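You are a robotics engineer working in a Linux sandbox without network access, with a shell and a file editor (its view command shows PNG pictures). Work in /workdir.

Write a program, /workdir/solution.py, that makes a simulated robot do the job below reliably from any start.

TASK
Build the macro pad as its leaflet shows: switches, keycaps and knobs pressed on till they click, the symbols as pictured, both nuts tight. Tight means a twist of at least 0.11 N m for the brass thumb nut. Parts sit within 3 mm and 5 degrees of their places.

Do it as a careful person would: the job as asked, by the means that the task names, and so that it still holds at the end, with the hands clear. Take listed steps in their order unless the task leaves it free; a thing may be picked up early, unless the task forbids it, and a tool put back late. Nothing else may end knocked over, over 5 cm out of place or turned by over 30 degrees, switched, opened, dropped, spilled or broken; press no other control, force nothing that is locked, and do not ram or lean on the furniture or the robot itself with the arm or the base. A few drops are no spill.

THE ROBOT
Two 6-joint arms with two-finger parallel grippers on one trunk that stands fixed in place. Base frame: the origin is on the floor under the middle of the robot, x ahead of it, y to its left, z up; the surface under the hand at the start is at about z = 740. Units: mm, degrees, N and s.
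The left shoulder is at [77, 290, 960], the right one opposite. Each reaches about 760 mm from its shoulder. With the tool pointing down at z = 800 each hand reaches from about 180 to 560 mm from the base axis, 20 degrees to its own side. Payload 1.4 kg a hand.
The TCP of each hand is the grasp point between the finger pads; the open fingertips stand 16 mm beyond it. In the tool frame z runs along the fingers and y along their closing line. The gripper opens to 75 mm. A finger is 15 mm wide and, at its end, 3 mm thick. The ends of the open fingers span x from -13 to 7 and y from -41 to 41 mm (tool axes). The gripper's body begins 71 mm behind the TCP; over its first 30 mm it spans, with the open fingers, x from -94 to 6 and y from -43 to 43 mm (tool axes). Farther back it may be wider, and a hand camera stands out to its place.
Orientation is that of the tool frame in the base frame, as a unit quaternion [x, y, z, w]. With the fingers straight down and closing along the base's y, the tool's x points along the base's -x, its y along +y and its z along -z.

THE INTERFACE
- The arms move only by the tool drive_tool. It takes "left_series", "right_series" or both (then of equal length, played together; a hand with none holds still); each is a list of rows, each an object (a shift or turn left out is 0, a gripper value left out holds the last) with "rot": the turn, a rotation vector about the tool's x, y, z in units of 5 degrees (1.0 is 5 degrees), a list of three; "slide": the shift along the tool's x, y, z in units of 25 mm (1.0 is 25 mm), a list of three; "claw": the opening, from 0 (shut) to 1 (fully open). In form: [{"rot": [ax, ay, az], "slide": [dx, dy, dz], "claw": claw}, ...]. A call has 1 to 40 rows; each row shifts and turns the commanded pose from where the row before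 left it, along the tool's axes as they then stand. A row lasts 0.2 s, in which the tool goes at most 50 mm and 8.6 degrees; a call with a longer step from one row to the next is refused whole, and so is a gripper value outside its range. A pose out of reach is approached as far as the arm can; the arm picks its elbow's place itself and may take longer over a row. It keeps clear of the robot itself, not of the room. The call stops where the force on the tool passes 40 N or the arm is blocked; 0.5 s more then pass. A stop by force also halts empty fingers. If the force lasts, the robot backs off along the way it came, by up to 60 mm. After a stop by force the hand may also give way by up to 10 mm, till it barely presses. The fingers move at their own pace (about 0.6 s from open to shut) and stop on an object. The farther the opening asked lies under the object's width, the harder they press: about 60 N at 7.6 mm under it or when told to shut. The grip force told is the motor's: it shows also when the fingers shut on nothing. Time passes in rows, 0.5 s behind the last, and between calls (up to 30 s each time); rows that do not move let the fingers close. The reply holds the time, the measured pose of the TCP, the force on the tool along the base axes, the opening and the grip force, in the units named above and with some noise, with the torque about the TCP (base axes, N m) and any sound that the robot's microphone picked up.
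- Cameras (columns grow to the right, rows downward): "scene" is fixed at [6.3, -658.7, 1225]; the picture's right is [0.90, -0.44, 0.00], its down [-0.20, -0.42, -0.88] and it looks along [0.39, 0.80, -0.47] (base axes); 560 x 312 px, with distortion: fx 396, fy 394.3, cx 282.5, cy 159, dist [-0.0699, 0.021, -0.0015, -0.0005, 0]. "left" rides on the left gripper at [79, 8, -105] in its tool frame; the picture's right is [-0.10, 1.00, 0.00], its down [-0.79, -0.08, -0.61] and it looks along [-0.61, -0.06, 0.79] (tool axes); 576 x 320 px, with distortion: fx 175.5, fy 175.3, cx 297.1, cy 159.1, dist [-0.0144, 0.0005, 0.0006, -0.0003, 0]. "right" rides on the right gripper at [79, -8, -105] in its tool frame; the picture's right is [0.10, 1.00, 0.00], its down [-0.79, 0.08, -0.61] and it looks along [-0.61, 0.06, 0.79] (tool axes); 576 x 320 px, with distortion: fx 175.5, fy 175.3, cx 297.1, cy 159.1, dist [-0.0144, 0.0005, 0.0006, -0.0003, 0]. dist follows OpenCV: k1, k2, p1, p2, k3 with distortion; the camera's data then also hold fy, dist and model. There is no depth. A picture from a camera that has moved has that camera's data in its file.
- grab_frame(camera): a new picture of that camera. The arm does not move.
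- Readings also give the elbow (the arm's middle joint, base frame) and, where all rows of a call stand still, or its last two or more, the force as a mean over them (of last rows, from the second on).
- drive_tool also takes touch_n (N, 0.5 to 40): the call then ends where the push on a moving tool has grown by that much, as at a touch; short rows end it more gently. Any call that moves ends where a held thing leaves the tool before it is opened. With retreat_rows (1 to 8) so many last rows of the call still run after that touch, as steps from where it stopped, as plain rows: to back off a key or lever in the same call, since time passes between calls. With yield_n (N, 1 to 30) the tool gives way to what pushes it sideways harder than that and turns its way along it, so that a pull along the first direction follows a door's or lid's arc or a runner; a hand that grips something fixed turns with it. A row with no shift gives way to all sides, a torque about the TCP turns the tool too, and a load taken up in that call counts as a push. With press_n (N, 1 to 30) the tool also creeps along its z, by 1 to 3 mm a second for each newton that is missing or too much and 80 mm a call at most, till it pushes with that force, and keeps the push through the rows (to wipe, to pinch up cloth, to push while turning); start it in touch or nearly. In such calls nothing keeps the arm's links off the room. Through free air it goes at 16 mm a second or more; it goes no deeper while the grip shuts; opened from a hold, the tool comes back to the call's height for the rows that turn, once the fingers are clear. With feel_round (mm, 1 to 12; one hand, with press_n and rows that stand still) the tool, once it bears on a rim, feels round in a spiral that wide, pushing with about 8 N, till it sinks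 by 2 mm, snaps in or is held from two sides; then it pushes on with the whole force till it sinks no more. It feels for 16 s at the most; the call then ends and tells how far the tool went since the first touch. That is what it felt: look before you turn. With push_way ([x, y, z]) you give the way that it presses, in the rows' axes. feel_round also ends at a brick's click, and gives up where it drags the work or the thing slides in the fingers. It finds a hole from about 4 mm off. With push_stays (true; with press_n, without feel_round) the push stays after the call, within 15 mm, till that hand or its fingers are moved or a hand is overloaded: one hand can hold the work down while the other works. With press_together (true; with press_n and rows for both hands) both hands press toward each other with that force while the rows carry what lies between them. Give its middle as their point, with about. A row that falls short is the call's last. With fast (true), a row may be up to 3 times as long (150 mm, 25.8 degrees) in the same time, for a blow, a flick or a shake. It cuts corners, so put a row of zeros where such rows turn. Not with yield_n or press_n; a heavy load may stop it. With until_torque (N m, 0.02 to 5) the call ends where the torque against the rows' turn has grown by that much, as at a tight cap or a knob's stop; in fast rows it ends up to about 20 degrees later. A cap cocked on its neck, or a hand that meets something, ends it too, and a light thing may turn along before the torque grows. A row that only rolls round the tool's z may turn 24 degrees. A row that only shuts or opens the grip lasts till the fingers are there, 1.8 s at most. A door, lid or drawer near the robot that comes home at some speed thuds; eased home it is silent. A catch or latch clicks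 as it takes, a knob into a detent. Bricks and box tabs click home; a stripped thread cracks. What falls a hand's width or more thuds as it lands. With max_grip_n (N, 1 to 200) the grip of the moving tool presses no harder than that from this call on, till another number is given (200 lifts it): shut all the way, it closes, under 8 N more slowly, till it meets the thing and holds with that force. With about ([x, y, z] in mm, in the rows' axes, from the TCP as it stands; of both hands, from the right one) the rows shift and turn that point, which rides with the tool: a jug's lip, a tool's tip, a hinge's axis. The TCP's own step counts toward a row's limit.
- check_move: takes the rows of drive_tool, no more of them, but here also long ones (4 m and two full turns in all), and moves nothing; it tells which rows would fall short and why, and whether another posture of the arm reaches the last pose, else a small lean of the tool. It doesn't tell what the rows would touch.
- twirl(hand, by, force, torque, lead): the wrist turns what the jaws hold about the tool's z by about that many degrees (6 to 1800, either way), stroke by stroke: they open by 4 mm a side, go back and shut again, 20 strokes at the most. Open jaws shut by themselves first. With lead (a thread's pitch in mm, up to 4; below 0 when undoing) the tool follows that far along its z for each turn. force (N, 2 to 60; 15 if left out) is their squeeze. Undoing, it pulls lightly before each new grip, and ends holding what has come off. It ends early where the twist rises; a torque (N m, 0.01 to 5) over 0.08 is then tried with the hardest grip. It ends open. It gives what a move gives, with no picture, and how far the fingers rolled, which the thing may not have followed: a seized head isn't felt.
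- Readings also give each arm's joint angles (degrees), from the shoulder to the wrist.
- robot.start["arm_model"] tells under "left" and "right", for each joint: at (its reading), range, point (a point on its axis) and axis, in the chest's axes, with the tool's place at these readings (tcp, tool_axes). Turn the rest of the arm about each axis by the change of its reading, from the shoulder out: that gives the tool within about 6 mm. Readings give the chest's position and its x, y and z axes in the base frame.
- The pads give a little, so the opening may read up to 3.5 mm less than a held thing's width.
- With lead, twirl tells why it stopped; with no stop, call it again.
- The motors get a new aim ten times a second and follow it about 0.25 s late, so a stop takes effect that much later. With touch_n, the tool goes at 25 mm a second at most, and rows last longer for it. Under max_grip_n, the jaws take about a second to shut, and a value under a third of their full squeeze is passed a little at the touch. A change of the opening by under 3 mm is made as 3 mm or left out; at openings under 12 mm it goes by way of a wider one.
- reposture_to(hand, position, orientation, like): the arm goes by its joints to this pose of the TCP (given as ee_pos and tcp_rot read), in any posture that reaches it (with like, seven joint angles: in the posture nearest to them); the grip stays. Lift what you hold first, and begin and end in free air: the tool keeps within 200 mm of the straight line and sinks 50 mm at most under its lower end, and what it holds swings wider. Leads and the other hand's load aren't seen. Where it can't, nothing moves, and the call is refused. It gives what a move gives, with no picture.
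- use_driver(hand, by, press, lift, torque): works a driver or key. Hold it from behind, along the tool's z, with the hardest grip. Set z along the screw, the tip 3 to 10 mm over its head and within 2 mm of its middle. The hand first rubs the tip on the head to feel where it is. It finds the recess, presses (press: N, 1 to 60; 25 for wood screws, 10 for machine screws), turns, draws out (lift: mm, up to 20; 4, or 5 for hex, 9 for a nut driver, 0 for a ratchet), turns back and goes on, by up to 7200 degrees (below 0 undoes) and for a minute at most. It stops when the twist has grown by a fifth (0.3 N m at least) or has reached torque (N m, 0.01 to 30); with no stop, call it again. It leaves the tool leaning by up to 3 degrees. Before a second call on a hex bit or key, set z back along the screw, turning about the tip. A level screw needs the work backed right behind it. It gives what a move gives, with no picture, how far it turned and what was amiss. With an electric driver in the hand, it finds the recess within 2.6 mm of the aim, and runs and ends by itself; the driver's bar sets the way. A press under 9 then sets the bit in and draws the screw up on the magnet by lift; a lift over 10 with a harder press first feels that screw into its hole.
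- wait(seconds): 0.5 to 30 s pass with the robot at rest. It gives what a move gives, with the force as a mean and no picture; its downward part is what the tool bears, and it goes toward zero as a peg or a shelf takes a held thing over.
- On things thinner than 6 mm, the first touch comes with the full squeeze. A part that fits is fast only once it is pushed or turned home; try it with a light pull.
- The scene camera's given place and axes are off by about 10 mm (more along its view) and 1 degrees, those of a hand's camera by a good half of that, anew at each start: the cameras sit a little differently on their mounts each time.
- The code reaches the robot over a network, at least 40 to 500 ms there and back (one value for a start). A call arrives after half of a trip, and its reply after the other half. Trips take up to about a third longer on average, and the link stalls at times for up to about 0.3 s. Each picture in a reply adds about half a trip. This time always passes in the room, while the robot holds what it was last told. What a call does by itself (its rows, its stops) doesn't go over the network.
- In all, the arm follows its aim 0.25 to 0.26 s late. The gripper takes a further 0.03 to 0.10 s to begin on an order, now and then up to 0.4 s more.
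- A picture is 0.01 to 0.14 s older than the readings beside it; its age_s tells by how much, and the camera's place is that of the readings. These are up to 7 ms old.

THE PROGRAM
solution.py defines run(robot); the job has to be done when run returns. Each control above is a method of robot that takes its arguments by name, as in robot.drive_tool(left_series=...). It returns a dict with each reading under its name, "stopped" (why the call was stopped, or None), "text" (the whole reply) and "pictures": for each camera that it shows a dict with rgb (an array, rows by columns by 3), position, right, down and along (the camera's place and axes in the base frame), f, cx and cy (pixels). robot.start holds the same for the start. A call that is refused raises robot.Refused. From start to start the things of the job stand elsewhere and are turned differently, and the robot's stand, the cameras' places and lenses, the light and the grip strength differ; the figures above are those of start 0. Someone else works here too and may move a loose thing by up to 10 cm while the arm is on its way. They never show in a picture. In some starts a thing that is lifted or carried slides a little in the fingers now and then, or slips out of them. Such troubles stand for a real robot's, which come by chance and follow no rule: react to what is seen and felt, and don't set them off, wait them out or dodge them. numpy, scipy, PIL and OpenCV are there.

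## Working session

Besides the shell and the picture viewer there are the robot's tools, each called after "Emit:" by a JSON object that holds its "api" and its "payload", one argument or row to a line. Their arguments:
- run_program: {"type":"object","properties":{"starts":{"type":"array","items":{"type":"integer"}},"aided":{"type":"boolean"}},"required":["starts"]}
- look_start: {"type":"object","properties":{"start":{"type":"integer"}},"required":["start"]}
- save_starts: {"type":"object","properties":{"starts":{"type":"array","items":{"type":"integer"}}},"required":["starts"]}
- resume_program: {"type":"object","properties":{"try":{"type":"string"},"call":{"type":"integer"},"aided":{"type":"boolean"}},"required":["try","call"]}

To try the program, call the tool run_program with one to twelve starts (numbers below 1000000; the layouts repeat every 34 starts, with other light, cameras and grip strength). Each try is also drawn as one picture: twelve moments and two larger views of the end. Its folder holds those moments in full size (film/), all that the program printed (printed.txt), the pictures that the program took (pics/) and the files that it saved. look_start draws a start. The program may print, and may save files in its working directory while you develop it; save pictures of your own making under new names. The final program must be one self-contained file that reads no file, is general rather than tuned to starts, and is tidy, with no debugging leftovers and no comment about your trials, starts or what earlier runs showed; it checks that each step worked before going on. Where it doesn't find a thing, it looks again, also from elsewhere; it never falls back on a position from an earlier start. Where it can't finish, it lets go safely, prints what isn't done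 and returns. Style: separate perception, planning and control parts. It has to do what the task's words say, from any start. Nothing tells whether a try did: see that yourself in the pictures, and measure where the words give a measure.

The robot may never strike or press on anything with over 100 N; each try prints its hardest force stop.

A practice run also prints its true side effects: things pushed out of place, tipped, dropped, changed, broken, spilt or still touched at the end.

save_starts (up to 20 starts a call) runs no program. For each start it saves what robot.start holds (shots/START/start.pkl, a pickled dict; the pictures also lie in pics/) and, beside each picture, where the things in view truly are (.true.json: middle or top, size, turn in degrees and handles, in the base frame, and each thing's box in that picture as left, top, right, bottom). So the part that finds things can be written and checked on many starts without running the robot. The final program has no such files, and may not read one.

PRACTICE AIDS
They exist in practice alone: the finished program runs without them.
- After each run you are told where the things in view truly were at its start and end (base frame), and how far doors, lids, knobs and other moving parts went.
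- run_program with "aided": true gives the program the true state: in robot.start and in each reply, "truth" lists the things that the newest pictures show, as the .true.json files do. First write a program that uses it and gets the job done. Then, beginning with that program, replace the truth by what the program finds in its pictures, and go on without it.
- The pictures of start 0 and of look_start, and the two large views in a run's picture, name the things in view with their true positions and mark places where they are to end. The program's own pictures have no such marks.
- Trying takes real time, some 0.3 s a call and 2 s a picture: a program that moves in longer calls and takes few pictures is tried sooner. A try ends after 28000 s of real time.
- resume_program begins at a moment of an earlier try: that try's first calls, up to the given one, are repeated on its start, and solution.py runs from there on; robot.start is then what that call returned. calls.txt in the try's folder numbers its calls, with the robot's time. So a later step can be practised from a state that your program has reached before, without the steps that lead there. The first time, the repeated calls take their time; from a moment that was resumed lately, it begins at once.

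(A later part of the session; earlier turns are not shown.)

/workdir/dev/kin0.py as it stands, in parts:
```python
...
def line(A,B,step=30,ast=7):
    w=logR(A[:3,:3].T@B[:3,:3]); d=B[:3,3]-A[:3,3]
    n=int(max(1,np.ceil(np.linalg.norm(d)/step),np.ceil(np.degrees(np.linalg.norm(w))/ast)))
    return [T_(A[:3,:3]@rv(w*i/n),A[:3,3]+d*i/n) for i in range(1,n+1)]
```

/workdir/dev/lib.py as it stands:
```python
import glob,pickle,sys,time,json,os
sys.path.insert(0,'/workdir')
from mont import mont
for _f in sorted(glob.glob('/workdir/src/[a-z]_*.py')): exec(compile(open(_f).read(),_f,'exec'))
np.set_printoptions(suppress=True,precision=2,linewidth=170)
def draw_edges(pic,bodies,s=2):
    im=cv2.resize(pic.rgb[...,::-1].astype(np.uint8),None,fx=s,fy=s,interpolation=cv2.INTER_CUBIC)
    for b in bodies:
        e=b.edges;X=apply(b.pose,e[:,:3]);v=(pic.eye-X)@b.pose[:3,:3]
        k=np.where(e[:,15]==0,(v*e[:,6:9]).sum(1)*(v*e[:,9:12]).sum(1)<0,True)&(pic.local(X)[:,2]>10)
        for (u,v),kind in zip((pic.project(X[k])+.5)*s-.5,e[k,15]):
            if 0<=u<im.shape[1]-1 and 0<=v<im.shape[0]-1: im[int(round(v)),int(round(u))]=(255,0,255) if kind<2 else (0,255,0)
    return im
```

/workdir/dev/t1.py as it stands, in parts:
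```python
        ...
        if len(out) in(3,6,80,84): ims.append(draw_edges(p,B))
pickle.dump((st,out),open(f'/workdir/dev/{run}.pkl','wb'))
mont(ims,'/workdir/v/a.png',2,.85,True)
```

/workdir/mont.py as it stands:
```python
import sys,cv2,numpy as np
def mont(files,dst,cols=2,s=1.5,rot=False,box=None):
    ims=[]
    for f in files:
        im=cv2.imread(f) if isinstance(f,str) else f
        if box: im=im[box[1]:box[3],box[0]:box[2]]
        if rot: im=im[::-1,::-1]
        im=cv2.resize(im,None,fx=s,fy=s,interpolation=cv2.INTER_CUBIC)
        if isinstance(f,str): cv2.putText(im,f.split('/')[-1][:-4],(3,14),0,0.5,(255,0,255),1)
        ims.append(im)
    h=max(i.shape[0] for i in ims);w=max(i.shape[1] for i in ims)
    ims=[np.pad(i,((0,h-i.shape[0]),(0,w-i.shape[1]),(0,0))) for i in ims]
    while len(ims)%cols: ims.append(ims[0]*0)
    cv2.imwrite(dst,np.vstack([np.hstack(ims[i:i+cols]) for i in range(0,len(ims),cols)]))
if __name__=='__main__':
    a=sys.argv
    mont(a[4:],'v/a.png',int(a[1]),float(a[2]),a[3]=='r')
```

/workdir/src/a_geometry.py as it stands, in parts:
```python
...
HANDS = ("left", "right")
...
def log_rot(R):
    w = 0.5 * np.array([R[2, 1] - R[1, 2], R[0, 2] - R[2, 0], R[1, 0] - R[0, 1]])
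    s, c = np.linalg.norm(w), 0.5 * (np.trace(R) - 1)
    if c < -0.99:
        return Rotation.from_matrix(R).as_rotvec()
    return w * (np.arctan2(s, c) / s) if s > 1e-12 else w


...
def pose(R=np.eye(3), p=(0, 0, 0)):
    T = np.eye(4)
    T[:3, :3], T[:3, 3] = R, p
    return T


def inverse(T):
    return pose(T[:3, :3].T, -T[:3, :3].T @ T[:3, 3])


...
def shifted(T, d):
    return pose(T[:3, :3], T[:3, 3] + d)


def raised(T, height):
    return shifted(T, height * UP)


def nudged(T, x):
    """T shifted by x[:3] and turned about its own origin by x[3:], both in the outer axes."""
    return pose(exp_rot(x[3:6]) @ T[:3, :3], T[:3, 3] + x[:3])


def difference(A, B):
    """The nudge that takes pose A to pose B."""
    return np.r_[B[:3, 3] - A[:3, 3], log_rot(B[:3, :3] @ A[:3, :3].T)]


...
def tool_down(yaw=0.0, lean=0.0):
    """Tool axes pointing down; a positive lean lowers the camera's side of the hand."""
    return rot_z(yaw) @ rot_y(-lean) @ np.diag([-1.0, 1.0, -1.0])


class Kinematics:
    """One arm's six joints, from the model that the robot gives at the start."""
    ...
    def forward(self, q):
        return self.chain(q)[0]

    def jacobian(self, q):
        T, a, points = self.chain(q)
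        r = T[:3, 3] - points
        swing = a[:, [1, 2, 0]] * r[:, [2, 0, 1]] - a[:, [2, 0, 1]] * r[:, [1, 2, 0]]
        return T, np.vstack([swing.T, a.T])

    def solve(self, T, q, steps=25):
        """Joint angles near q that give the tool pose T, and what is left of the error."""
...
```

```bash
cd /workdir && cat >> src/a_geometry.py <<'EOF'
EOF
python3 - <<'EOF'
import pickle
st=pickle.load(open('/workdir/shots/0/start.pkl','rb'))
print({k:v for k,v in st['pictures']['left'].items() if k!='rgb'})
print(st['arm_model']['left']); print(st['left_tcp_rot'],st['left_ee_pos'],st.keys())
EOF
cat > dev/ex.py <<'EOF'
from lib import *
def tool(r,h): return pose(Rotation.from_quat(r[h+'_tcp_rot']).as_matrix(),r[h+'_ee_pos'])
class X:
    def __init__(s,robot):
        s.robot=robot;s.r=robot.start;s.log=[]
        s.kin={h:Kinematics(robot.start,h) for h in HANDS}
        s.cmd={h:tool(s.r,h) for h in HANDS}
    def q(s,h): return np.radians(s.r[h+'_joint angles'])[Kinematics.JOINTS]
    def path(s,h,Ts,claw=None,**k):
        rows=[]
        for T in Ts:
            D=inverse(s.cmd[h])@T;s.cmd[h]=T
            rows.append(dict(rot=list(np.degrees(log_rot(D[:3,:3]))/5),slide=list(D[:3,3]/25)))
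            if claw is not None: rows[-1]['claw']=claw
        for i in range(0,len(rows),40):
            s.r=r=s.robot.drive_tool(**{h+'_series':rows[i:i+40]},**k)
            if r['stopped'] or 'out of reach' in r['text']:
                print('!!',r['stopped']); s.cmd[h]=tool(r,h); break
        return r
    def go(s,h,T,step=25,**k):
        d=difference(s.cmd[h],T);n=int(max(np.linalg.norm(d[:3])/step,np.degrees(np.linalg.norm(d[3:]))/6))+1
        return s.path(h,[nudged(s.cmd[h],d*(i+1)/n) for i in range(n)],**k)
EOF
cat > solution.py <<'EOF'
import sys; sys.path.insert(0,'/workdir/dev')
from ex import *
def run(robot):
    x=X(robot);h='right';k=x.kin[h];rng=np.random.default_rng(1)
    x.go('left',pose(tool_down(),[280,380,950]))
    T0=pose(tool_down(0,10),[470,-60,830]);x.go(h,T0)
    q0=k.solve(T0,x.q(h))[0]
    def err(T): return (tool(x.r,h)[:3,3]-T[:3,3])
    db=np.radians([.5,1.1,1.2,.5,.5,.5])
    for name,amps in (('alt1',np.linspace(1.6,0,16)),('alt2',np.repeat(np.linspace(1.6,0,10),2)),('alt1long',np.linspace(2,0,36)),('alt2long',np.repeat(np.linspace(1.6,0,19),2))):
        E=[]
        for t in range(8):
            T=shifted(T0,rng.uniform(-4,4,3));q=k.solve(T,q0)[0]
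            sg=(-1.)**(np.arange(len(amps))//(2 if '2' in name else 1))
            x.path(h,[k.forward(q+a*s*db*[1,1,1,1,1,1]) for a,s in zip(amps,sg)]);E.append(err(T))
        print(name,np.round(E,1).tolist(),np.std(E,0))
    for step in (2,5,10):
        E=[]
        for t in range(6):
            T=shifted(T0,rng.uniform(-2,2,3))
            x.path(h,[shifted(T,[-5,8,20])]*2+[shifted(T,np.array([-5,8,20])*f) for f in np.linspace(1,0,20//step+1)[1:]]);E.append(err(T))
        print('approach',step,np.round(E,1).tolist(),np.std(E,0))
    for j in range(5):
        q=q0.copy();x.path(h,[k.forward(q-np.radians(3)*np.eye(6)[j])]*2+[k.forward(q-np.radians(a)*np.eye(6)[j]) for a in (2,1,0)])
        J=k.jacobian(q)[1][:3,j];p0=tool(x.r,h)[:3,3];S=[]
        for d in [.1]*14+[-.2]*8+[-.1]*12:
            q[j]+=np.radians(d);x.path(h,[k.forward(q)]);S.append(np.degrees((tool(x.r,h)[:3,3]-p0)@J/(J@J)))
        print('joint',j,np.round(S,2).tolist())
EOF
```

```text
{'position': array([ 226.2,  142.3, 1078.4]), 'right': array([0.1015, 0.9947, 0.0122]), 'down': array([ 0.7923, -0.0882,  0.6038]), 'along': array([ 0.6017, -0.0517, -0.7971]), 'f': 175.5, 'cx': 297.1, 'cy': 159.1, 'fy': 175.3, 'dist': array([-0.0144,  0.0005,  0.0006, -0.0003,  0.    ]), 'model': 'radial', 'age_s': 0.106}
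{'at': [30.04, 13.88, 0.0, 90.55, 76.45, 90.47, 29.82], 'range': [[-148.0, 173.0], [-88.0, 118.0], [0.0, 0.0], [2.0, 175.0], [-88.0, 88.0], [2.0, 178.0], [-118.0, 118.0]], 'point': [[60.0, 300.0, -40.9], [77.3, 290.0, 0.0], [77.3, 290.0, 0.0], [132.1, 258.3, 256.3], [350.5, 132.0, 253.3], [383.7, 112.8, 178.7], [349.2, 133.1, 144.1]], 'axis': [[0.0, 0.0, -1.0], [0.5007, 0.8656, 0.0], [0.0, 0.0, 0.0], [0.5007, 0.8656, 0.0], [0.5007, 0.8656, 0.0], [0.8655, -0.5006, -0.0154], [0.0092, -0.0149, 0.9998]], 'slides': [False, False, False, False, False, False, False], 'tcp': [304.0, 135.2, 13.5], 'tool_axes': [[-1.0, 0.0039, 0.0092], [0.0041, 0.9999, 0.0148], [-0.0092, 0.0149, -0.9998]]}
[0.002, 1.0, 0.007, -0.004] [304.0, 135.1, 973.4] dict_keys(['stopped', 'text', 'clock', 'left_ee_pos', 'left_tcp_rot', 'left_contact_force', 'left_wrist_torque', 'left_opening', 'left_grip_force', 'left_joint angles', 'left_elbow', 'right_ee_pos', 'right_tcp_rot', 'right_contact_force', 'right_wrist_torque', 'right_opening', 'right_grip_force', 'right_joint angles', 'right_elbow', 'chest position', 'chest axes', 'pictures', 'arm_model'])
```

Emit:
{"api": "run_program", "payload": {
  "starts": [0,3],
  "aided": true
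}}

```text
start 0: the program crashed; ended at 5 s after 3 calls; force stops 0; side effects: none; picture: runs/008_start0/film.png
truly, at the start (base frame, mm): wooden top frame middle [365.0, 30.0, 765.0], turned -90.0 degrees; key switch middle [409.0, 356.0, 748.0], turned 29.0 degrees; key switch middle [577.0, -19.0, 748.0], turned -131.0 degrees; key switch middle [542.0, 119.0, 760.0], turned -9.0 degrees; key switch middle [537.0, 192.0, 760.0], turned -103.0 degrees; key switch middle [522.0, 368.0, 748.0], turned 133.0 degrees; brass thumb nut middle [575.0, 39.0, 747.0], turned 72.0 degrees; brass thumb nut middle [441.0, 193.0, 759.0], turned 86.0 degrees; white keycap middle [528.0, -151.0, 758.0], turned 97.0 degrees; green keycap middle [287.0, 131.0, 746.0], turned -126.0 degrees; red keycap middle [413.0, -262.0, 758.0], turned -76.0 degrees; blue keycap middle [319.0, -263.0, 758.0], turned 172.0 degrees; yellow keycap middle [415.0, -212.0, 758.0], turned 95.0 degrees; encoder knob middle [292.0, -8.0, 748.0], turned 4.0 degrees; encoder knob middle [474.0, -260.0, 760.0], turned -106.0 degrees; macro pad board middle [425.0, 30.0, 751.0], turned -90.0 degrees
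truly, at the end (base frame, mm): wooden top frame middle [365.0, 30.0, 765.0], turned -90.0 degrees; key switch middle [409.0, 356.0, 748.0], turned 29.0 degrees; key switch middle [577.0, -19.0, 748.0], turned -131.0 degrees; key switch middle [542.0, 119.0, 760.0], turned -9.0 degrees; key switch middle [537.0, 192.0, 760.0], turned -103.0 degrees; key switch middle [522.0, 368.0, 748.0], turned 133.0 degrees; brass thumb nut middle [575.0, 39.0, 747.0], turned 72.0 degrees; brass thumb nut middle [441.0, 193.0, 759.0], turned 86.0 degrees; white keycap middle [528.0, -151.0, 758.0], turned 97.0 degrees; green keycap middle [287.0, 131.0, 746.0], turned -126.0 degrees; red keycap middle [413.0, -262.0, 758.0], turned -76.0 degrees; blue keycap middle [319.0, -263.0, 758.0], turned 172.0 degrees; yellow keycap middle [415.0, -212.0, 758.0], turned 95.0 degrees; encoder knob middle [292.0, -8.0, 748.0], turned 4.0 degrees; encoder knob middle [474.0, -260.0, 760.0], turned -106.0 degrees; macro pad case middle [480.0, 30.0, 770.0], turned -90.0 degrees
Traceback (most recent call last):
  File "solution.py", line 15, in run
    x.path(h,[k.forward(q+a*s*db*[1,1,1,1,1,1]) for a,s in zip(amps,sg)]);E.append(err(T))
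    ~~~~~~^^^^^^^^^^^^^^^^^^^^^^^^^^^^^^^^^^^^^^^^^^^^^^^^^^^^^^^^^^^^^^^
  File "/workdir/dev/ex.py", line 16, in path
    s.r=r=s.robot.drive_tool(**{h+'_series':rows[i:i+40]},**k)
          ~~~~~~~~~~~~~~~~~~^^^^^^^^^^^^^^^^^^^^^^^^^^^^^^^^^^
Refused: row 2 steps farther than a row can; nothing moved

start 3: the program crashed; ended at 5 s after 3 calls; force stops 0; side effects: none; picture: runs/008_start3/film.png
truly, at the start (base frame, mm): wooden top frame middle [415.0, 30.0, 765.0], turned -90.0 degrees; key switch middle [367.0, 190.0, 760.0], turned -59.0 degrees; key switch middle [319.0, 165.0, 748.0], turned 88.0 degrees; key switch middle [616.0, 208.0, 747.0], turned -78.0 degrees; key switch middle [385.0, 348.0, 748.0], turned 159.0 degrees; key switch middle [366.0, 49.0, 760.0], turned 173.0 degrees; brass thumb nut middle [628.0, 24.0, 747.0], turned -111.0 degrees; brass thumb nut middle [336.0, 0.0, 747.0], turned 164.0 degrees; white keycap middle [583.0, -91.0, 758.0], turned 48.0 degrees; green keycap middle [306.0, -96.0, 746.0], turned -90.0 degrees; red keycap middle [324.0, -281.0, 746.0], turned 7.0 degrees; blue keycap middle [589.0, -264.0, 758.0], turned 142.0 degrees; yellow keycap middle [531.0, -266.0, 758.0], turned -42.0 degrees; encoder knob middle [621.0, -17.0, 748.0], turned 13.0 degrees; encoder knob middle [356.0, -192.0, 760.0], turned -95.0 degrees; macro pad board middle [475.0, 30.0, 751.0], turned -90.0 degrees
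truly, at the end (base frame, mm): wooden top frame middle [415.0, 30.0, 765.0], turned -90.0 degrees; key switch middle [367.0, 190.0, 760.0], turned -59.0 degrees; key switch middle [319.0, 165.0, 748.0], turned 88.0 degrees; key switch middle [616.0, 208.0, 747.0], turned -78.0 degrees; key switch middle [385.0, 348.0, 748.0], turned 159.0 degrees; key switch middle [366.0, 49.0, 760.0], turned 173.0 degrees; brass thumb nut middle [628.0, 24.0, 747.0], turned -111.0 degrees; brass thumb nut middle [336.0, 0.0, 747.0], turned 164.0 degrees; white keycap middle [583.0, -91.0, 758.0], turned 48.0 degrees; green keycap middle [306.0, -96.0, 746.0], turned -90.0 degrees; red keycap middle [324.0, -281.0, 746.0], turned 7.0 degrees; blue keycap middle [589.0, -264.0, 758.0], turned 142.0 degrees; yellow keycap middle [531.0, -266.0, 758.0], turned -42.0 degrees; encoder knob middle [621.0, -17.0, 748.0], turned 13.0 degrees; encoder knob middle [356.0, -192.0, 760.0], turned -95.0 degrees; macro pad board middle [475.0, 30.0, 751.0], turned -90.0 degrees
Traceback (most recent call last):
  File "solution.py", line 15, in run
    x.path(h,[k.forward(q+a*s*db*[1,1,1,1,1,1]) for a,s in zip(amps,sg)]);E.append(err(T))
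    ~~~~~~^^^^^^^^^^^^^^^^^^^^^^^^^^^^^^^^^^^^^^^^^^^^^^^^^^^^^^^^^^^^^^^
  File "/workdir/dev/ex.py", line 16, in path
    s.r=r=s.robot.drive_tool(**{h+'_series':rows[i:i+40]},**k)
          ~~~~~~~~~~~~~~~~~~^^^^^^^^^^^^^^^^^^^^^^^^^^^^^^^^^^
Refused: row 2 steps farther than a row can; nothing moved
```

```bash
cd /workdir && sed -i 's/\*db\*\[1,1,1,1,1,1\]/*db*[1,1,-1,1,1,1]/' solution.py
```

```text
(no output)
```

Emit:
{"api": "run_program", "payload": {
  "starts": [0,3],
  "aided": true
}}

```text
start 0: the program ran to its end; ended at 377 s after 227 calls; force stops 0; side effects: none; picture: runs/009_start0/film.png
truly, at the start (base frame, mm): wooden top frame middle [365.0, 30.0, 765.0], turned -90.0 degrees; key switch middle [409.0, 356.0, 748.0], turned 29.0 degrees; key switch middle [577.0, -19.0, 748.0], turned -131.0 degrees; key switch middle [542.0, 119.0, 760.0], turned -9.0 degrees; key switch middle [537.0, 192.0, 760.0], turned -103.0 degrees; key switch middle [522.0, 368.0, 748.0], turned 133.0 degrees; brass thumb nut middle [575.0, 39.0, 747.0], turned 72.0 degrees; brass thumb nut middle [441.0, 193.0, 759.0], turned 86.0 degrees; white keycap middle [528.0, -151.0, 758.0], turned 97.0 degrees; green keycap middle [287.0, 131.0, 746.0], turned -126.0 degrees; red keycap middle [413.0, -262.0, 758.0], turned -76.0 degrees; blue keycap middle [319.0, -263.0, 758.0], turned 172.0 degrees; yellow keycap middle [415.0, -212.0, 758.0], turned 95.0 degrees; encoder knob middle [292.0, -8.0, 748.0], turned 4.0 degrees; encoder knob middle [474.0, -260.0, 760.0], turned -106.0 degrees; macro pad board middle [425.0, 30.0, 751.0], turned -90.0 degrees
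truly, at the end (base frame, mm): wooden top frame middle [365.0, 30.0, 765.0], turned -90.0 degrees; key switch middle [409.0, 356.0, 748.0], turned 29.0 degrees; key switch middle [577.0, -19.0, 748.0], turned -131.0 degrees; key switch middle [542.0, 119.0, 760.0], turned -9.0 degrees; key switch middle [537.0, 192.0, 760.0], turned -103.0 degrees; key switch middle [522.0, 368.0, 748.0], turned 133.0 degrees; brass thumb nut middle [575.0, 39.0, 747.0], turned 72.0 degrees; brass thumb nut middle [441.0, 193.0, 759.0], turned 86.0 degrees; white keycap middle [528.0, -151.0, 758.0], turned 97.0 degrees; green keycap middle [287.0, 131.0, 746.0], turned -126.0 degrees; red keycap middle [413.0, -262.0, 758.0], turned -76.0 degrees; blue keycap middle [319.0, -263.0, 758.0], turned 172.0 degrees; yellow keycap middle [415.0, -212.0, 758.0], turned 95.0 degrees; encoder knob middle [292.0, -8.0, 748.0], turned 4.0 degrees; encoder knob middle [474.0, -260.0, 760.0], turned -106.0 degrees; macro pad case middle [480.0, 30.0, 770.0], turned -90.0 degrees
alt1 [[-0.4, 0.1, -0.2], [-0.2, 0.3, -0.5], [-0.0, -0.1, 0.2], [-1.6, -1.0, -4.5], [-0.1, 0.1, -0.4], [-1.3, -1.0, -3.4], [-0.7, -1.2, -2.3], [-0.5, -0.3, -0.0]] [0.54 0.56 1.67]
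alt2 [[-2.1, -0.4, -4.2], [-1.1, -1.5, -1.7], [-0.5, 0.1, 0.4], [-1.3, -1.1, -1.9], [-1.9, -2.1, -1.4], [-2.6, -2.0, -3.2], [-0.1, -0.2, 1.2], [-1.0, -1.0, -3.2]] [0.77 0.77 1.73]
alt1long [[-2.6, -1.9, -7.0], [0.3, -0.6, 1.2], [-0.1, -0.3, 0.9], [0.9, -0.8, 2.5], [-0.8, -1.0, 1.4], [-1.1, -1.3, -2.4], [-1.1, 0.5, 0.3], [-1.4, -0.1, -0.4]] [1.02 0.68 2.81]
alt2long [[-0.7, 0.0, 0.6], [-1.3, -1.0, -0.9], [-0.5, -0.5, 0.3], [-1.9, -0.2, -1.3], [-2.1, -1.5, -1.1], [-1.8, -1.8, -1.6], [-1.4, -1.1, 0.4], [-2.5, -1.6, -2.6]] [0.65 0.63 1.05]
approach 2 [[-0.1, 2.8, 8.7], [-0.7, 3.6, 7.3], [-2.3, 2.8, 4.1], [-3.1, 1.9, 0.0], [-2.4, 3.4, 3.2], [-3.4, 0.8, -3.2]] [1.19 0.96 4.04]
approach 5 [[-2.6, 3.1, 2.1], [-2.7, 2.5, 0.9], [-3.4, 2.1, 0.8], [-3.0, 3.2, 0.6], [-3.7, 1.3, -2.7], [-1.3, 2.5, 3.2]] [0.79 0.64 1.82]
approach 10 [[-0.6, 3.1, 5.4], [-3.6, 2.3, 0.1], [-1.9, 2.7, 2.8], [-3.1, 1.3, -1.7], [-3.6, -0.0, -3.5], [-0.9, 2.7, 2.7]] [1.24 1.07 3.  ]
joint 0 [0.11, 0.17, 0.21, 0.43, 0.48, 0.48, 0.57, 0.73, 0.85, 0.86, 1.06, 1.06, 1.23, 1.31, 1.26, 1.22, 1.14, 1.03, 0.96, 0.81, 0.6, 0.56, 0.49, 0.34, 0.33, 0.17, -0.06, -0.09, -0.12, -0.44, -0.44, -0.56, -0.56, -0.68]
joint 1 [0.15, 0.18, 0.24, 0.22, 0.44, 0.58, 0.57, 0.59, 0.6, 0.96, 0.98, 1.09, 1.1, 1.1, 1.14, 1.11, 0.92, 0.99, 1.02, 0.72, 0.53, 0.57, 0.57, 0.87, 0.89, 0.87, 0.78, 0.81, 0.8, 0.72, 0.64, 0.62, 0.5, 0.46]
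joint 2 [0.1, 0.05, 0.08, 0.22, 1.19, 1.22, 1.14, 1.48, 1.47, 1.64, 1.64, 1.63, 1.79, 1.8, 1.9, 1.68, 1.52, 1.28, 1.28, 0.87, 0.49, 0.39, 0.44, 0.34, 0.19, -0.27, -0.24, -0.24, -0.61, -0.52, -0.5, -0.51, -1.08, -1.1]
joint 3 [0.03, 1.1, 1.08, 1.04, 1.04, 1.14, 0.88, 0.84, 0.89, 0.99, 1.53, 1.51, 1.51, 1.48, 1.67, 1.64, 1.16, 1.02, 1.01, 0.2, 0.12, 0.18, 0.19, -0.02, -0.41, -0.47, -0.42, -0.42, -0.42, -0.28, -0.48, -0.46, -0.41, -0.46]
joint 4 [0.2, 0.18, 0.18, 0.25, 0.48, 0.48, 0.36, 0.86, 0.92, 0.82, 1.18, 1.29, 1.35, 1.35, 1.35, 1.34, 1.49, 1.08, 1.08, 0.96, 0.96, 0.69, 0.71, 0.54, 0.48, 0.14, 0.16, 0.18, -0.16, -0.3, -0.3, -0.36, -0.43, -0.57]

start 3: the program ran to its end; ended at 378 s after 227 calls; force stops 0; side effects: none; picture: runs/009_start3/film.png
truly, at the start (base frame, mm): wooden top frame middle [415.0, 30.0, 765.0], turned -90.0 degrees; key switch middle [367.0, 190.0, 760.0], turned -59.0 degrees; key switch middle [319.0, 165.0, 748.0], turned 88.0 degrees; key switch middle [616.0, 208.0, 747.0], turned -78.0 degrees; key switch middle [385.0, 348.0, 748.0], turned 159.0 degrees; key switch middle [366.0, 49.0, 760.0], turned 173.0 degrees; brass thumb nut middle [628.0, 24.0, 747.0], turned -111.0 degrees; brass thumb nut middle [336.0, 0.0, 747.0], turned 164.0 degrees; white keycap middle [583.0, -91.0, 758.0], turned 48.0 degrees; green keycap middle [306.0, -96.0, 746.0], turned -90.0 degrees; red keycap middle [324.0, -281.0, 746.0], turned 7.0 degrees; blue keycap middle [589.0, -264.0, 758.0], turned 142.0 degrees; yellow keycap middle [531.0, -266.0, 758.0], turned -42.0 degrees; encoder knob middle [621.0, -17.0, 748.0], turned 13.0 degrees; encoder knob middle [356.0, -192.0, 760.0], turned -95.0 degrees; macro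 pad board middle [475.0, 30.0, 751.0], turned -90.0 degrees
truly, at the end (base frame, mm): wooden top frame middle [415.0, 30.0, 765.0], turned -90.0 degrees; key switch middle [367.0, 190.0, 760.0], turned -59.0 degrees; key switch middle [319.0, 165.0, 748.0], turned 88.0 degrees; key switch middle [616.0, 208.0, 747.0], turned -78.0 degrees; key switch middle [385.0, 348.0, 748.0], turned 159.0 degrees; key switch middle [366.0, 49.0, 760.0], turned 173.0 degrees; brass thumb nut middle [628.0, 24.0, 747.0], turned -111.0 degrees; brass thumb nut middle [336.0, 0.0, 747.0], turned 164.0 degrees; white keycap middle [583.0, -91.0, 758.0], turned 48.0 degrees; green keycap middle [306.0, -96.0, 746.0], turned -90.0 degrees; red keycap middle [324.0, -281.0, 746.0], turned 7.0 degrees; blue keycap middle [589.0, -264.0, 758.0], turned 142.0 degrees; yellow keycap middle [531.0, -266.0, 758.0], turned -42.0 degrees; encoder knob middle [621.0, -17.0, 748.0], turned 13.0 degrees; encoder knob middle [356.0, -192.0, 760.0], turned -95.0 degrees; macro pad board middle [475.0, 30.0, 751.0], turned -90.0 degrees
alt1 [[-0.3, -0.5, 0.2], [-0.3, 0.5, 0.4], [-1.4, -0.7, -4.5], [-2.1, -1.4, -4.9], [-0.5, -0.9, -1.9], [-0.5, -0.6, -2.3], [-0.5, -0.8, -0.9], [0.1, -0.8, 0.3]] [0.66 0.51 1.98]
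alt2 [[-1.9, -1.9, -2.7], [-1.9, -1.3, -2.9], [-0.4, -1.2, -0.4], [0.4, -1.3, -1.2], [-0.7, -2.2, -2.9], [-2.9, -2.3, -3.8], [0.4, -0.2, 2.4], [-1.1, -1.8, -3.2]] [1.08 0.65 1.9 ]
alt1long [[-1.7, -3.0, -4.7], [-1.1, -1.7, -3.2], [-0.8, -2.1, -2.7], [-0.5, -1.8, -0.9], [0.2, -0.9, 0.9], [-0.8, -2.5, -3.6], [-1.0, -2.3, -1.0], [-0.3, -0.4, 0.0]] [0.53 0.79 1.82]
alt2long [[-0.8, -1.0, -0.1], [-0.3, -2.0, 0.1], [0.4, -1.2, 0.5], [-0.4, -1.6, -0.3], [-0.7, -1.7, -0.5], [-1.6, -2.5, -2.8], [-0.6, -2.1, -2.1], [-1.3, -2.6, -2.7]] [0.58 0.54 1.25]
approach 2 [[0.1, 0.3, 4.9], [-0.6, 0.6, 6.1], [-1.2, 0.3, 4.8], [-2.2, -0.2, 1.0], [-1.6, 0.8, 4.2], [-3.4, -0.4, -3.8]] [1.11 0.43 3.34]
approach 5 [[-1.9, 1.7, 1.8], [-2.0, 1.4, 1.9], [-2.3, 0.6, 2.0], [-2.0, 0.6, 0.7], [-3.7, 0.5, -2.3], [-1.2, -0.1, 1.2]] [0.78 0.59 1.5 ]
approach 10 [[-0.4, 0.4, 7.9], [-2.1, 0.4, 3.6], [-1.2, 1.4, 5.2], [-1.5, 0.8, 2.3], [-2.1, 1.7, 4.0], [-2.3, 1.3, 3.0]] [0.67 0.48 1.84]
joint 0 [0.02, 0.07, 0.21, 0.22, 0.34, 0.44, 0.46, 0.63, 0.76, 0.94, 1.07, 1.07, 1.08, 1.25, 1.26, 1.12, 0.97, 0.92, 0.9, 0.51, 0.33, 0.2, 0.07, -0.03, -0.11, -0.29, -0.28, -0.45, -0.45, -0.62, -0.62, -0.79, -0.79, -1.0]
joint 1 [0.0, 0.03, 0.39, 0.43, 0.45, 0.44, 0.46, 0.81, 0.8, 0.83, 0.9, 1.05, 1.08, 1.46, 1.41, 1.48, 1.37, 1.37, 1.13, 1.17, 1.12, 1.08, 1.0, 1.02, 0.96, 0.91, 0.85, 0.89, 0.88, 0.89, 0.37, 0.35, 0.37, 0.38]
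joint 2 [-0.01, -0.03, -0.02, -0.02, 0.23, 0.22, 0.22, 0.25, 0.48, 0.97, 0.95, 0.92, 1.18, 1.26, 1.28, 1.24, 0.72, 0.54, 0.47, 0.36, -0.05, -0.12, -0.53, -0.54, -0.52, -1.15, -1.06, -1.02, -1.06, -1.05, -1.38, -1.43, -1.45, -1.44]
joint 3 [0.09, 1.01, 0.87, 0.8, 0.8, 0.9, 1.22, 1.2, 1.2, 1.32, 1.36, 1.74, 1.71, 1.72, 1.82, 1.82, 1.82, 1.1, 1.06, 1.04, 1.04, 0.45, 0.37, 0.37, 0.37, 0.4, -0.07, -0.06, -0.06, -0.04, -0.04, -0.09, -0.42, -0.46]
joint 4 [0.0, 0.27, 0.74, 0.54, 0.54, 0.71, 0.78, 0.98, 0.98, 1.03, 1.52, 1.51, 1.51, 1.71, 1.57, 1.46, 1.48, 1.44, 1.24, 1.04, 0.67, 0.72, 0.4, 0.44, 0.44, 0.23, 0.21, 0.21, -0.07, -0.16, -0.16, -0.34, -0.44, -0.47]
```

```bash
cd /workdir && cat > solution.py <<'EOF'
import sys; sys.path.insert(0,'/workdir/dev')
from ex import *
def run(robot):
    x=X(robot);h='right';k=x.kin[h];rng=np.random.default_rng(1)
    x.go('left',pose(tool_down(),[280,380,950]))
    T0=pose(tool_down(0,10),[470,-60,850]);x.go(h,T0)
    q0=k.solve(T0,x.q(h))[0]
    def qq():
        T=tool(x.r,h);q=x.q(h);F,J=k.jacobian(q);d=difference(F,T)
        A=np.vstack([J[:3]/.08,J[3:]/np.radians(.05),np.eye(6)/np.radians(.04)]);b=np.r_[d[:3]/.08,d[3:]/np.radians(.05),np.zeros(6)]
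        return q+np.linalg.lstsq(A,b,rcond=None)[0]
    out={}
    for name,m in (('all',np.array([1,1,-1,1,1,1.])),):
      for prof,amps in (('fast',[-3,-3,-2,-1,0]),('slow',[-3,-3,-2,-1.6,-1.2,-.9,-.6,-.4,-.2,0])):
        S=[]
        for off in [0]*4+list(np.arange(0,6,.15)):
            q=q0+np.radians(off)*m
            x.path(h,[k.forward(q+np.radians(a)*m*.7) for a in [-1.5]+amps]);S.append(np.r_[off,np.degrees(q-qq())*m,np.degrees(x.q(h)),x.r[h+'_contact_force']])
        out[prof]=np.array(S)
        x.go(h,T0)
    S=[]
    for off in np.arange(0,8,.2):
        q=q0+np.radians(off)*m;x.path(h,[k.forward(q)]);S.append(np.r_[off,np.degrees(q-qq())*m,np.degrees(x.q(h)),x.r[h+'_contact_force']])
    out['ramp']=np.array(S)
    S=[]
    for t in range(8):
        x.r=robot.wait(seconds=1);S.append(np.r_[t,np.degrees(q-qq())*m,np.degrees(x.q(h)),x.r[h+'_contact_force']])
    out['wait']=np.array(S)
    pickle.dump(out,open('o.pkl','wb'))
EOF
cat > dev/plot.py <<'EOF'
import numpy as np,cv2
COL=[(0,0,220),(0,150,0),(220,0,0),(0,160,220),(200,0,200),(150,150,0),(0,0,0),(120,120,120)]
def plot(series,title='',w=520,h=300,xl=None,yl=None,line=True):
    im=np.full((h,w,3),255,np.uint8)
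    X=np.concatenate([np.ravel(s[0]) for s in series]);Y=np.concatenate([np.ravel(s[1]) for s in series])
    x0,x1=xl or (X.min(),X.max()+1e-9);y0,y1=yl or (Y.min(),Y.max()+1e-9)
    f=lambda x,y:(int(45+(x-x0)/(x1-x0)*(w-55)),int(h-20-(y-y0)/(y1-y0)*(h-40)))
    for t in np.linspace(0,1,5):
        y=y0+t*(y1-y0);x=x0+t*(x1-x0)
        cv2.line(im,f(x0,y),f(x1,y),(225,)*3);cv2.putText(im,'%.2f'%y,(0,f(x0,y)[1]+4),0,.38,(0,0,0));cv2.putText(im,'%.1f'%x,(f(x,y0)[0]-15,h-5),0,.38,(0,0,0))
    for i,(xs,ys) in enumerate(series):
        P=[f(a,b) for a,b in zip(xs,ys)]
        for j,p in enumerate(P):
            cv2.circle(im,p,2,COL[i%8],-1)
            if j and line: cv2.line(im,P[j-1],p,COL[i%8],1,cv2.LINE_AA)
    cv2.putText(im,title,(50,14),0,.45,(0,0,0));return im
EOF
```

```text
(no output)
```

Emit:
{"api": "run_program", "payload": {
  "starts": [0],
  "aided": true
}}

```text
start 0: the program ran to its end; ended at 252 s after 140 calls; force stops 0; side effects: none; picture: runs/010_start0/film.png
truly, at the start (base frame, mm): wooden top frame middle [365.0, 30.0, 765.0], turned -90.0 degrees; key switch middle [409.0, 356.0, 748.0], turned 29.0 degrees; key switch middle [577.0, -19.0, 748.0], turned -131.0 degrees; key switch middle [542.0, 119.0, 760.0], turned -9.0 degrees; key switch middle [537.0, 192.0, 760.0], turned -103.0 degrees; key switch middle [522.0, 368.0, 748.0], turned 133.0 degrees; brass thumb nut middle [575.0, 39.0, 747.0], turned 72.0 degrees; brass thumb nut middle [441.0, 193.0, 759.0], turned 86.0 degrees; white keycap middle [528.0, -151.0, 758.0], turned 97.0 degrees; green keycap middle [287.0, 131.0, 746.0], turned -126.0 degrees; red keycap middle [413.0, -262.0, 758.0], turned -76.0 degrees; blue keycap middle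 [319.0, -263.0, 758.0], turned 172.0 degrees; yellow keycap middle [415.0, -212.0, 758.0], turned 95.0 degrees; encoder knob middle [292.0, -8.0, 748.0], turned 4.0 degrees; encoder knob middle [474.0, -260.0, 760.0], turned -106.0 degrees; macro pad board middle [425.0, 30.0, 751.0], turned -90.0 degrees
truly, at the end (base frame, mm): wooden top frame middle [365.0, 30.0, 765.0], turned -90.0 degrees; key switch middle [409.0, 356.0, 748.0], turned 29.0 degrees; key switch middle [577.0, -19.0, 748.0], turned -131.0 degrees; key switch middle [542.0, 119.0, 760.0], turned -9.0 degrees; key switch middle [537.0, 192.0, 760.0], turned -103.0 degrees; key switch middle [522.0, 368.0, 748.0], turned 133.0 degrees; brass thumb nut middle [575.0, 39.0, 747.0], turned 72.0 degrees; brass thumb nut middle [441.0, 193.0, 759.0], turned 86.0 degrees; white keycap middle [528.0, -151.0, 758.0], turned 97.0 degrees; green keycap middle [287.0, 131.0, 746.0], turned -126.0 degrees; red keycap middle [413.0, -262.0, 758.0], turned -76.0 degrees; blue keycap middle [319.0, -263.0, 758.0], turned 172.0 degrees; yellow keycap middle [415.0, -212.0, 758.0], turned 95.0 degrees; encoder knob middle [292.0, -8.0, 748.0], turned 4.0 degrees; encoder knob middle [474.0, -260.0, 760.0], turned -106.0 degrees; macro pad case middle [480.0, 30.0, 770.0], turned -90.0 degrees
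```

```bash
cd /workdir/dev && python3 - <<'EOF'
from lib import *
from plot import plot
o=pickle.load(open(sorted(glob.glob('../runs/*/o.pkl'))[-1],'rb'))
print(o['fast'][:5,:7],o['slow'][:5,:7],o['wait'][:,:7],sep='\n')
mont([plot([(o[k][:,0],o[k][:,1+j]) for k in('fast','slow','ramp')],f'joint {j} lead vs offset') for j in range(6)],'/workdir/v/a.png',3,1)
EOF
```

```text
[[0.   0.27 0.95 0.2  0.08 0.39 0.4 ]
 [0.   0.31 0.96 0.98 0.51 0.51 0.3 ]
 [0.   0.28 1.06 1.2  0.8  0.41 0.29]
 [0.   0.21 1.   1.42 0.76 0.31 0.3 ]
 [0.   0.18 1.07 1.35 0.93 0.32 0.36]]
[[ 0.    0.33  0.94  1.07  0.71  0.38  0.31]
 [ 0.    0.26  0.41 -0.29 -0.38  0.36  0.32]
 [ 0.    0.3   0.87  1.1   0.69  0.48  0.45]
 [ 0.    0.27  0.92  1.04  0.76  0.22  0.56]
 [ 0.    0.16  0.78  0.03  0.12  0.39  0.29]]
[[ 0.    0.17  0.91  0.36  0.4   0.41 -0.11]
 [ 1.    0.17  0.89  0.34  0.36  0.41 -0.11]
 [ 2.    0.17  0.87  0.34  0.34  0.44 -0.11]
 [ 3.    0.14  0.86  0.34  0.34  0.41 -0.13]
 [ 4.    0.09  0.83  0.32  0.38  0.4  -0.1 ]
 [ 5.    0.09  0.82  0.33  0.37  0.4  -0.1 ]
 [ 6.    0.08  0.81  0.34  0.37  0.4  -0.11]
 [ 7.    0.08  0.81  0.35  0.37  0.4  -0.11]]
```

View /workdir/v/a.png

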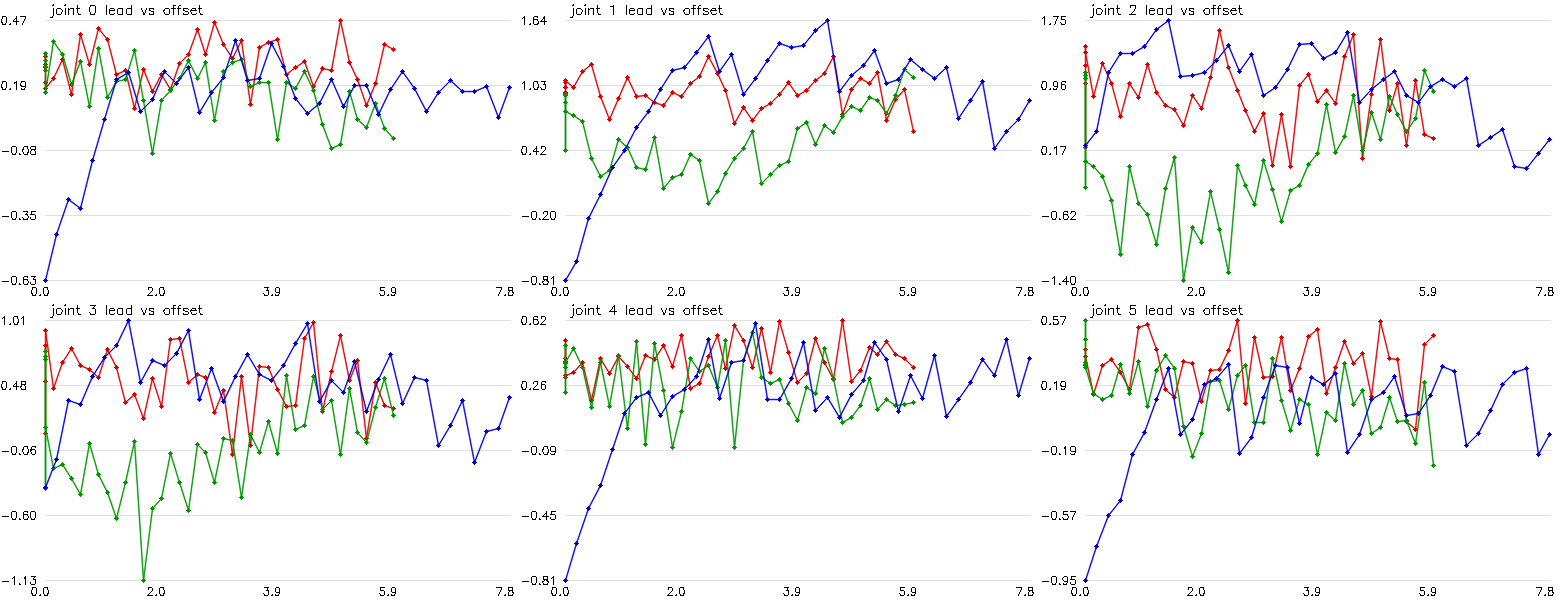

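```bash
cd /workdir/dev && cat > s2.py <<'EOF'
from ex import *
from plot import plot
L=pickle.load(open(f'/workdir/runs/007_start0/log.pkl','rb'));st=L[0][2]
K={h:Kinematics(st,h) for h in HANDS}
D={h:[] for h in HANDS}
for i,(n,k,r) in enumerate(L[:-8]):
    if n=='drive_tool':
        h='left' if 'left_series' in k else 'right'
        q=np.radians(r[h+'_joint angles'])[K[h].JOINTS]
        q1=K[h].solve(tool(r,h),q)[0];qc=K[h].solve(k['cmd'][h],q)[0]
        J=K[h].jacobian(q1)[1]
        tau=J.T@np.r_[np.array(r[h+'_contact_force'])/1000,r[h+'_wrist_torque']]
        D[h].append(np.r_[np.degrees(qc-q1),tau,len(k[h+'_series']),difference(tool(r,h),k['cmd'][h])])
D={h:np.array(D[h]) for h in D};pickle.dump(D,open('s2.pkl','wb'))
A=np.vstack(list(D.values()));big=A[:,12]>2
mont([plot([(A[big,j],A[big,6+j]),(A[~big,j],A[~big,6+j])],f'joint {j} torque vs lead',line=False) for j in range(6)],'/workdir/v/a.png',3,1)
EOF
python3 s2.py
```

```text
(no output)
```

View /workdir/v/a.png

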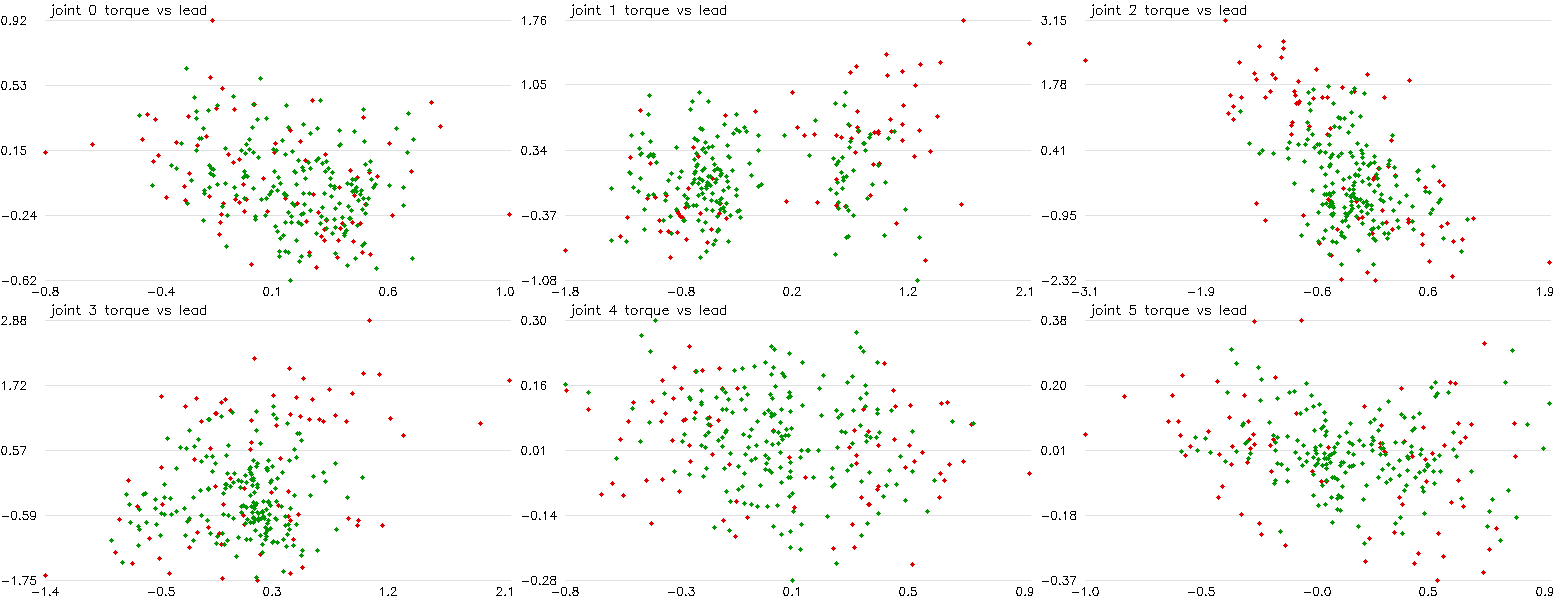

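```bash
cd /workdir && cat > solution.py <<'EOF'
import sys; sys.path.insert(0,'/workdir/dev')
from ex import *
def run(robot):
    x=X(robot);h='right';k=x.kin[h];rng=np.random.default_rng(1)
    x.go('left',pose(tool_down(),[280,380,950]))
    T0=pose(tool_down(0,10),[470,-60,850]);x.go(h,T0)
    out={}
    def rec(name):
        d=difference(T0,tool(x.r,h));c=difference(T0,x.cmd[h])
        out.setdefault(name,[]).append(np.r_[d[:3],np.degrees(d[3:]),c[:3],x.r[h+'_contact_force'],x.r['clock']])
    for i in range(12): x.path(h,[T0]*3);rec('zero')
    for i in range(12): x.path(h,[shifted(T0,[0,0,.05]),shifted(T0,[0,0,-.05]),T0]);rec('tiny')
    for z in list(np.arange(0,-20,-.7))+list(np.arange(-20,0,.7)): x.path(h,[raised(T0,z)]);rec('z')
    for i in range(14): x.path(h,[raised(T0,z) for z in (10,20,20,15,10,5,0)]);rec('rep')
    for i in range(14): x.path(h,[raised(T0,z) for z in (10,20,20,15,10,5,0,0,0,0,0,0)]);rec('rephold')
    for y in list(np.arange(0,-10,-.5))+list(np.arange(-10,0,.5)): x.path(h,[shifted(T0,[0,y,0])]);rec('y')
    pickle.dump(out,open('o.pkl','wb'))
EOF
```

```text
(no output)
```

Emit:
{"api": "run_program", "payload": {
  "starts": [0],
  "aided": true
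}}

```text
start 0: the program ran to its end; ended at 179 s after 152 calls; force stops 0; side effects: none; picture: runs/011_start0/film.png
truly, at the start (base frame, mm): wooden top frame middle [365.0, 30.0, 765.0], turned -90.0 degrees; key switch middle [409.0, 356.0, 748.0], turned 29.0 degrees; key switch middle [577.0, -19.0, 748.0], turned -131.0 degrees; key switch middle [542.0, 119.0, 760.0], turned -9.0 degrees; key switch middle [537.0, 192.0, 760.0], turned -103.0 degrees; key switch middle [522.0, 368.0, 748.0], turned 133.0 degrees; brass thumb nut middle [575.0, 39.0, 747.0], turned 72.0 degrees; brass thumb nut middle [441.0, 193.0, 759.0], turned 86.0 degrees; white keycap middle [528.0, -151.0, 758.0], turned 97.0 degrees; green keycap middle [287.0, 131.0, 746.0], turned -126.0 degrees; red keycap middle [413.0, -262.0, 758.0], turned -76.0 degrees; blue keycap middle [319.0, -263.0, 758.0], turned 172.0 degrees; yellow keycap middle [415.0, -212.0, 758.0], turned 95.0 degrees; encoder knob middle [292.0, -8.0, 748.0], turned 4.0 degrees; encoder knob middle [474.0, -260.0, 760.0], turned -106.0 degrees; macro pad board middle [425.0, 30.0, 751.0], turned -90.0 degrees
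truly, at the end (base frame, mm): wooden top frame middle [365.0, 30.0, 765.0], turned -90.0 degrees; key switch middle [409.0, 356.0, 748.0], turned 29.0 degrees; key switch middle [577.0, -19.0, 748.0], turned -131.0 degrees; key switch middle [542.0, 119.0, 760.0], turned -9.0 degrees; key switch middle [537.0, 192.0, 760.0], turned -103.0 degrees; key switch middle [522.0, 368.0, 748.0], turned 133.0 degrees; brass thumb nut middle [575.0, 39.0, 747.0], turned 72.0 degrees; brass thumb nut middle [441.0, 193.0, 759.0], turned 86.0 degrees; white keycap middle [528.0, -151.0, 758.0], turned 97.0 degrees; green keycap middle [287.0, 131.0, 746.0], turned -126.0 degrees; red keycap middle [413.0, -262.0, 758.0], turned -76.0 degrees; blue keycap middle [319.0, -263.0, 758.0], turned 172.0 degrees; yellow keycap middle [415.0, -212.0, 758.0], turned 95.0 degrees; encoder knob middle [292.0, -8.0, 748.0], turned 4.0 degrees; encoder knob middle [474.0, -260.0, 760.0], turned -106.0 degrees; macro pad case middle [480.0, 30.0, 770.0], turned -90.0 degrees
```

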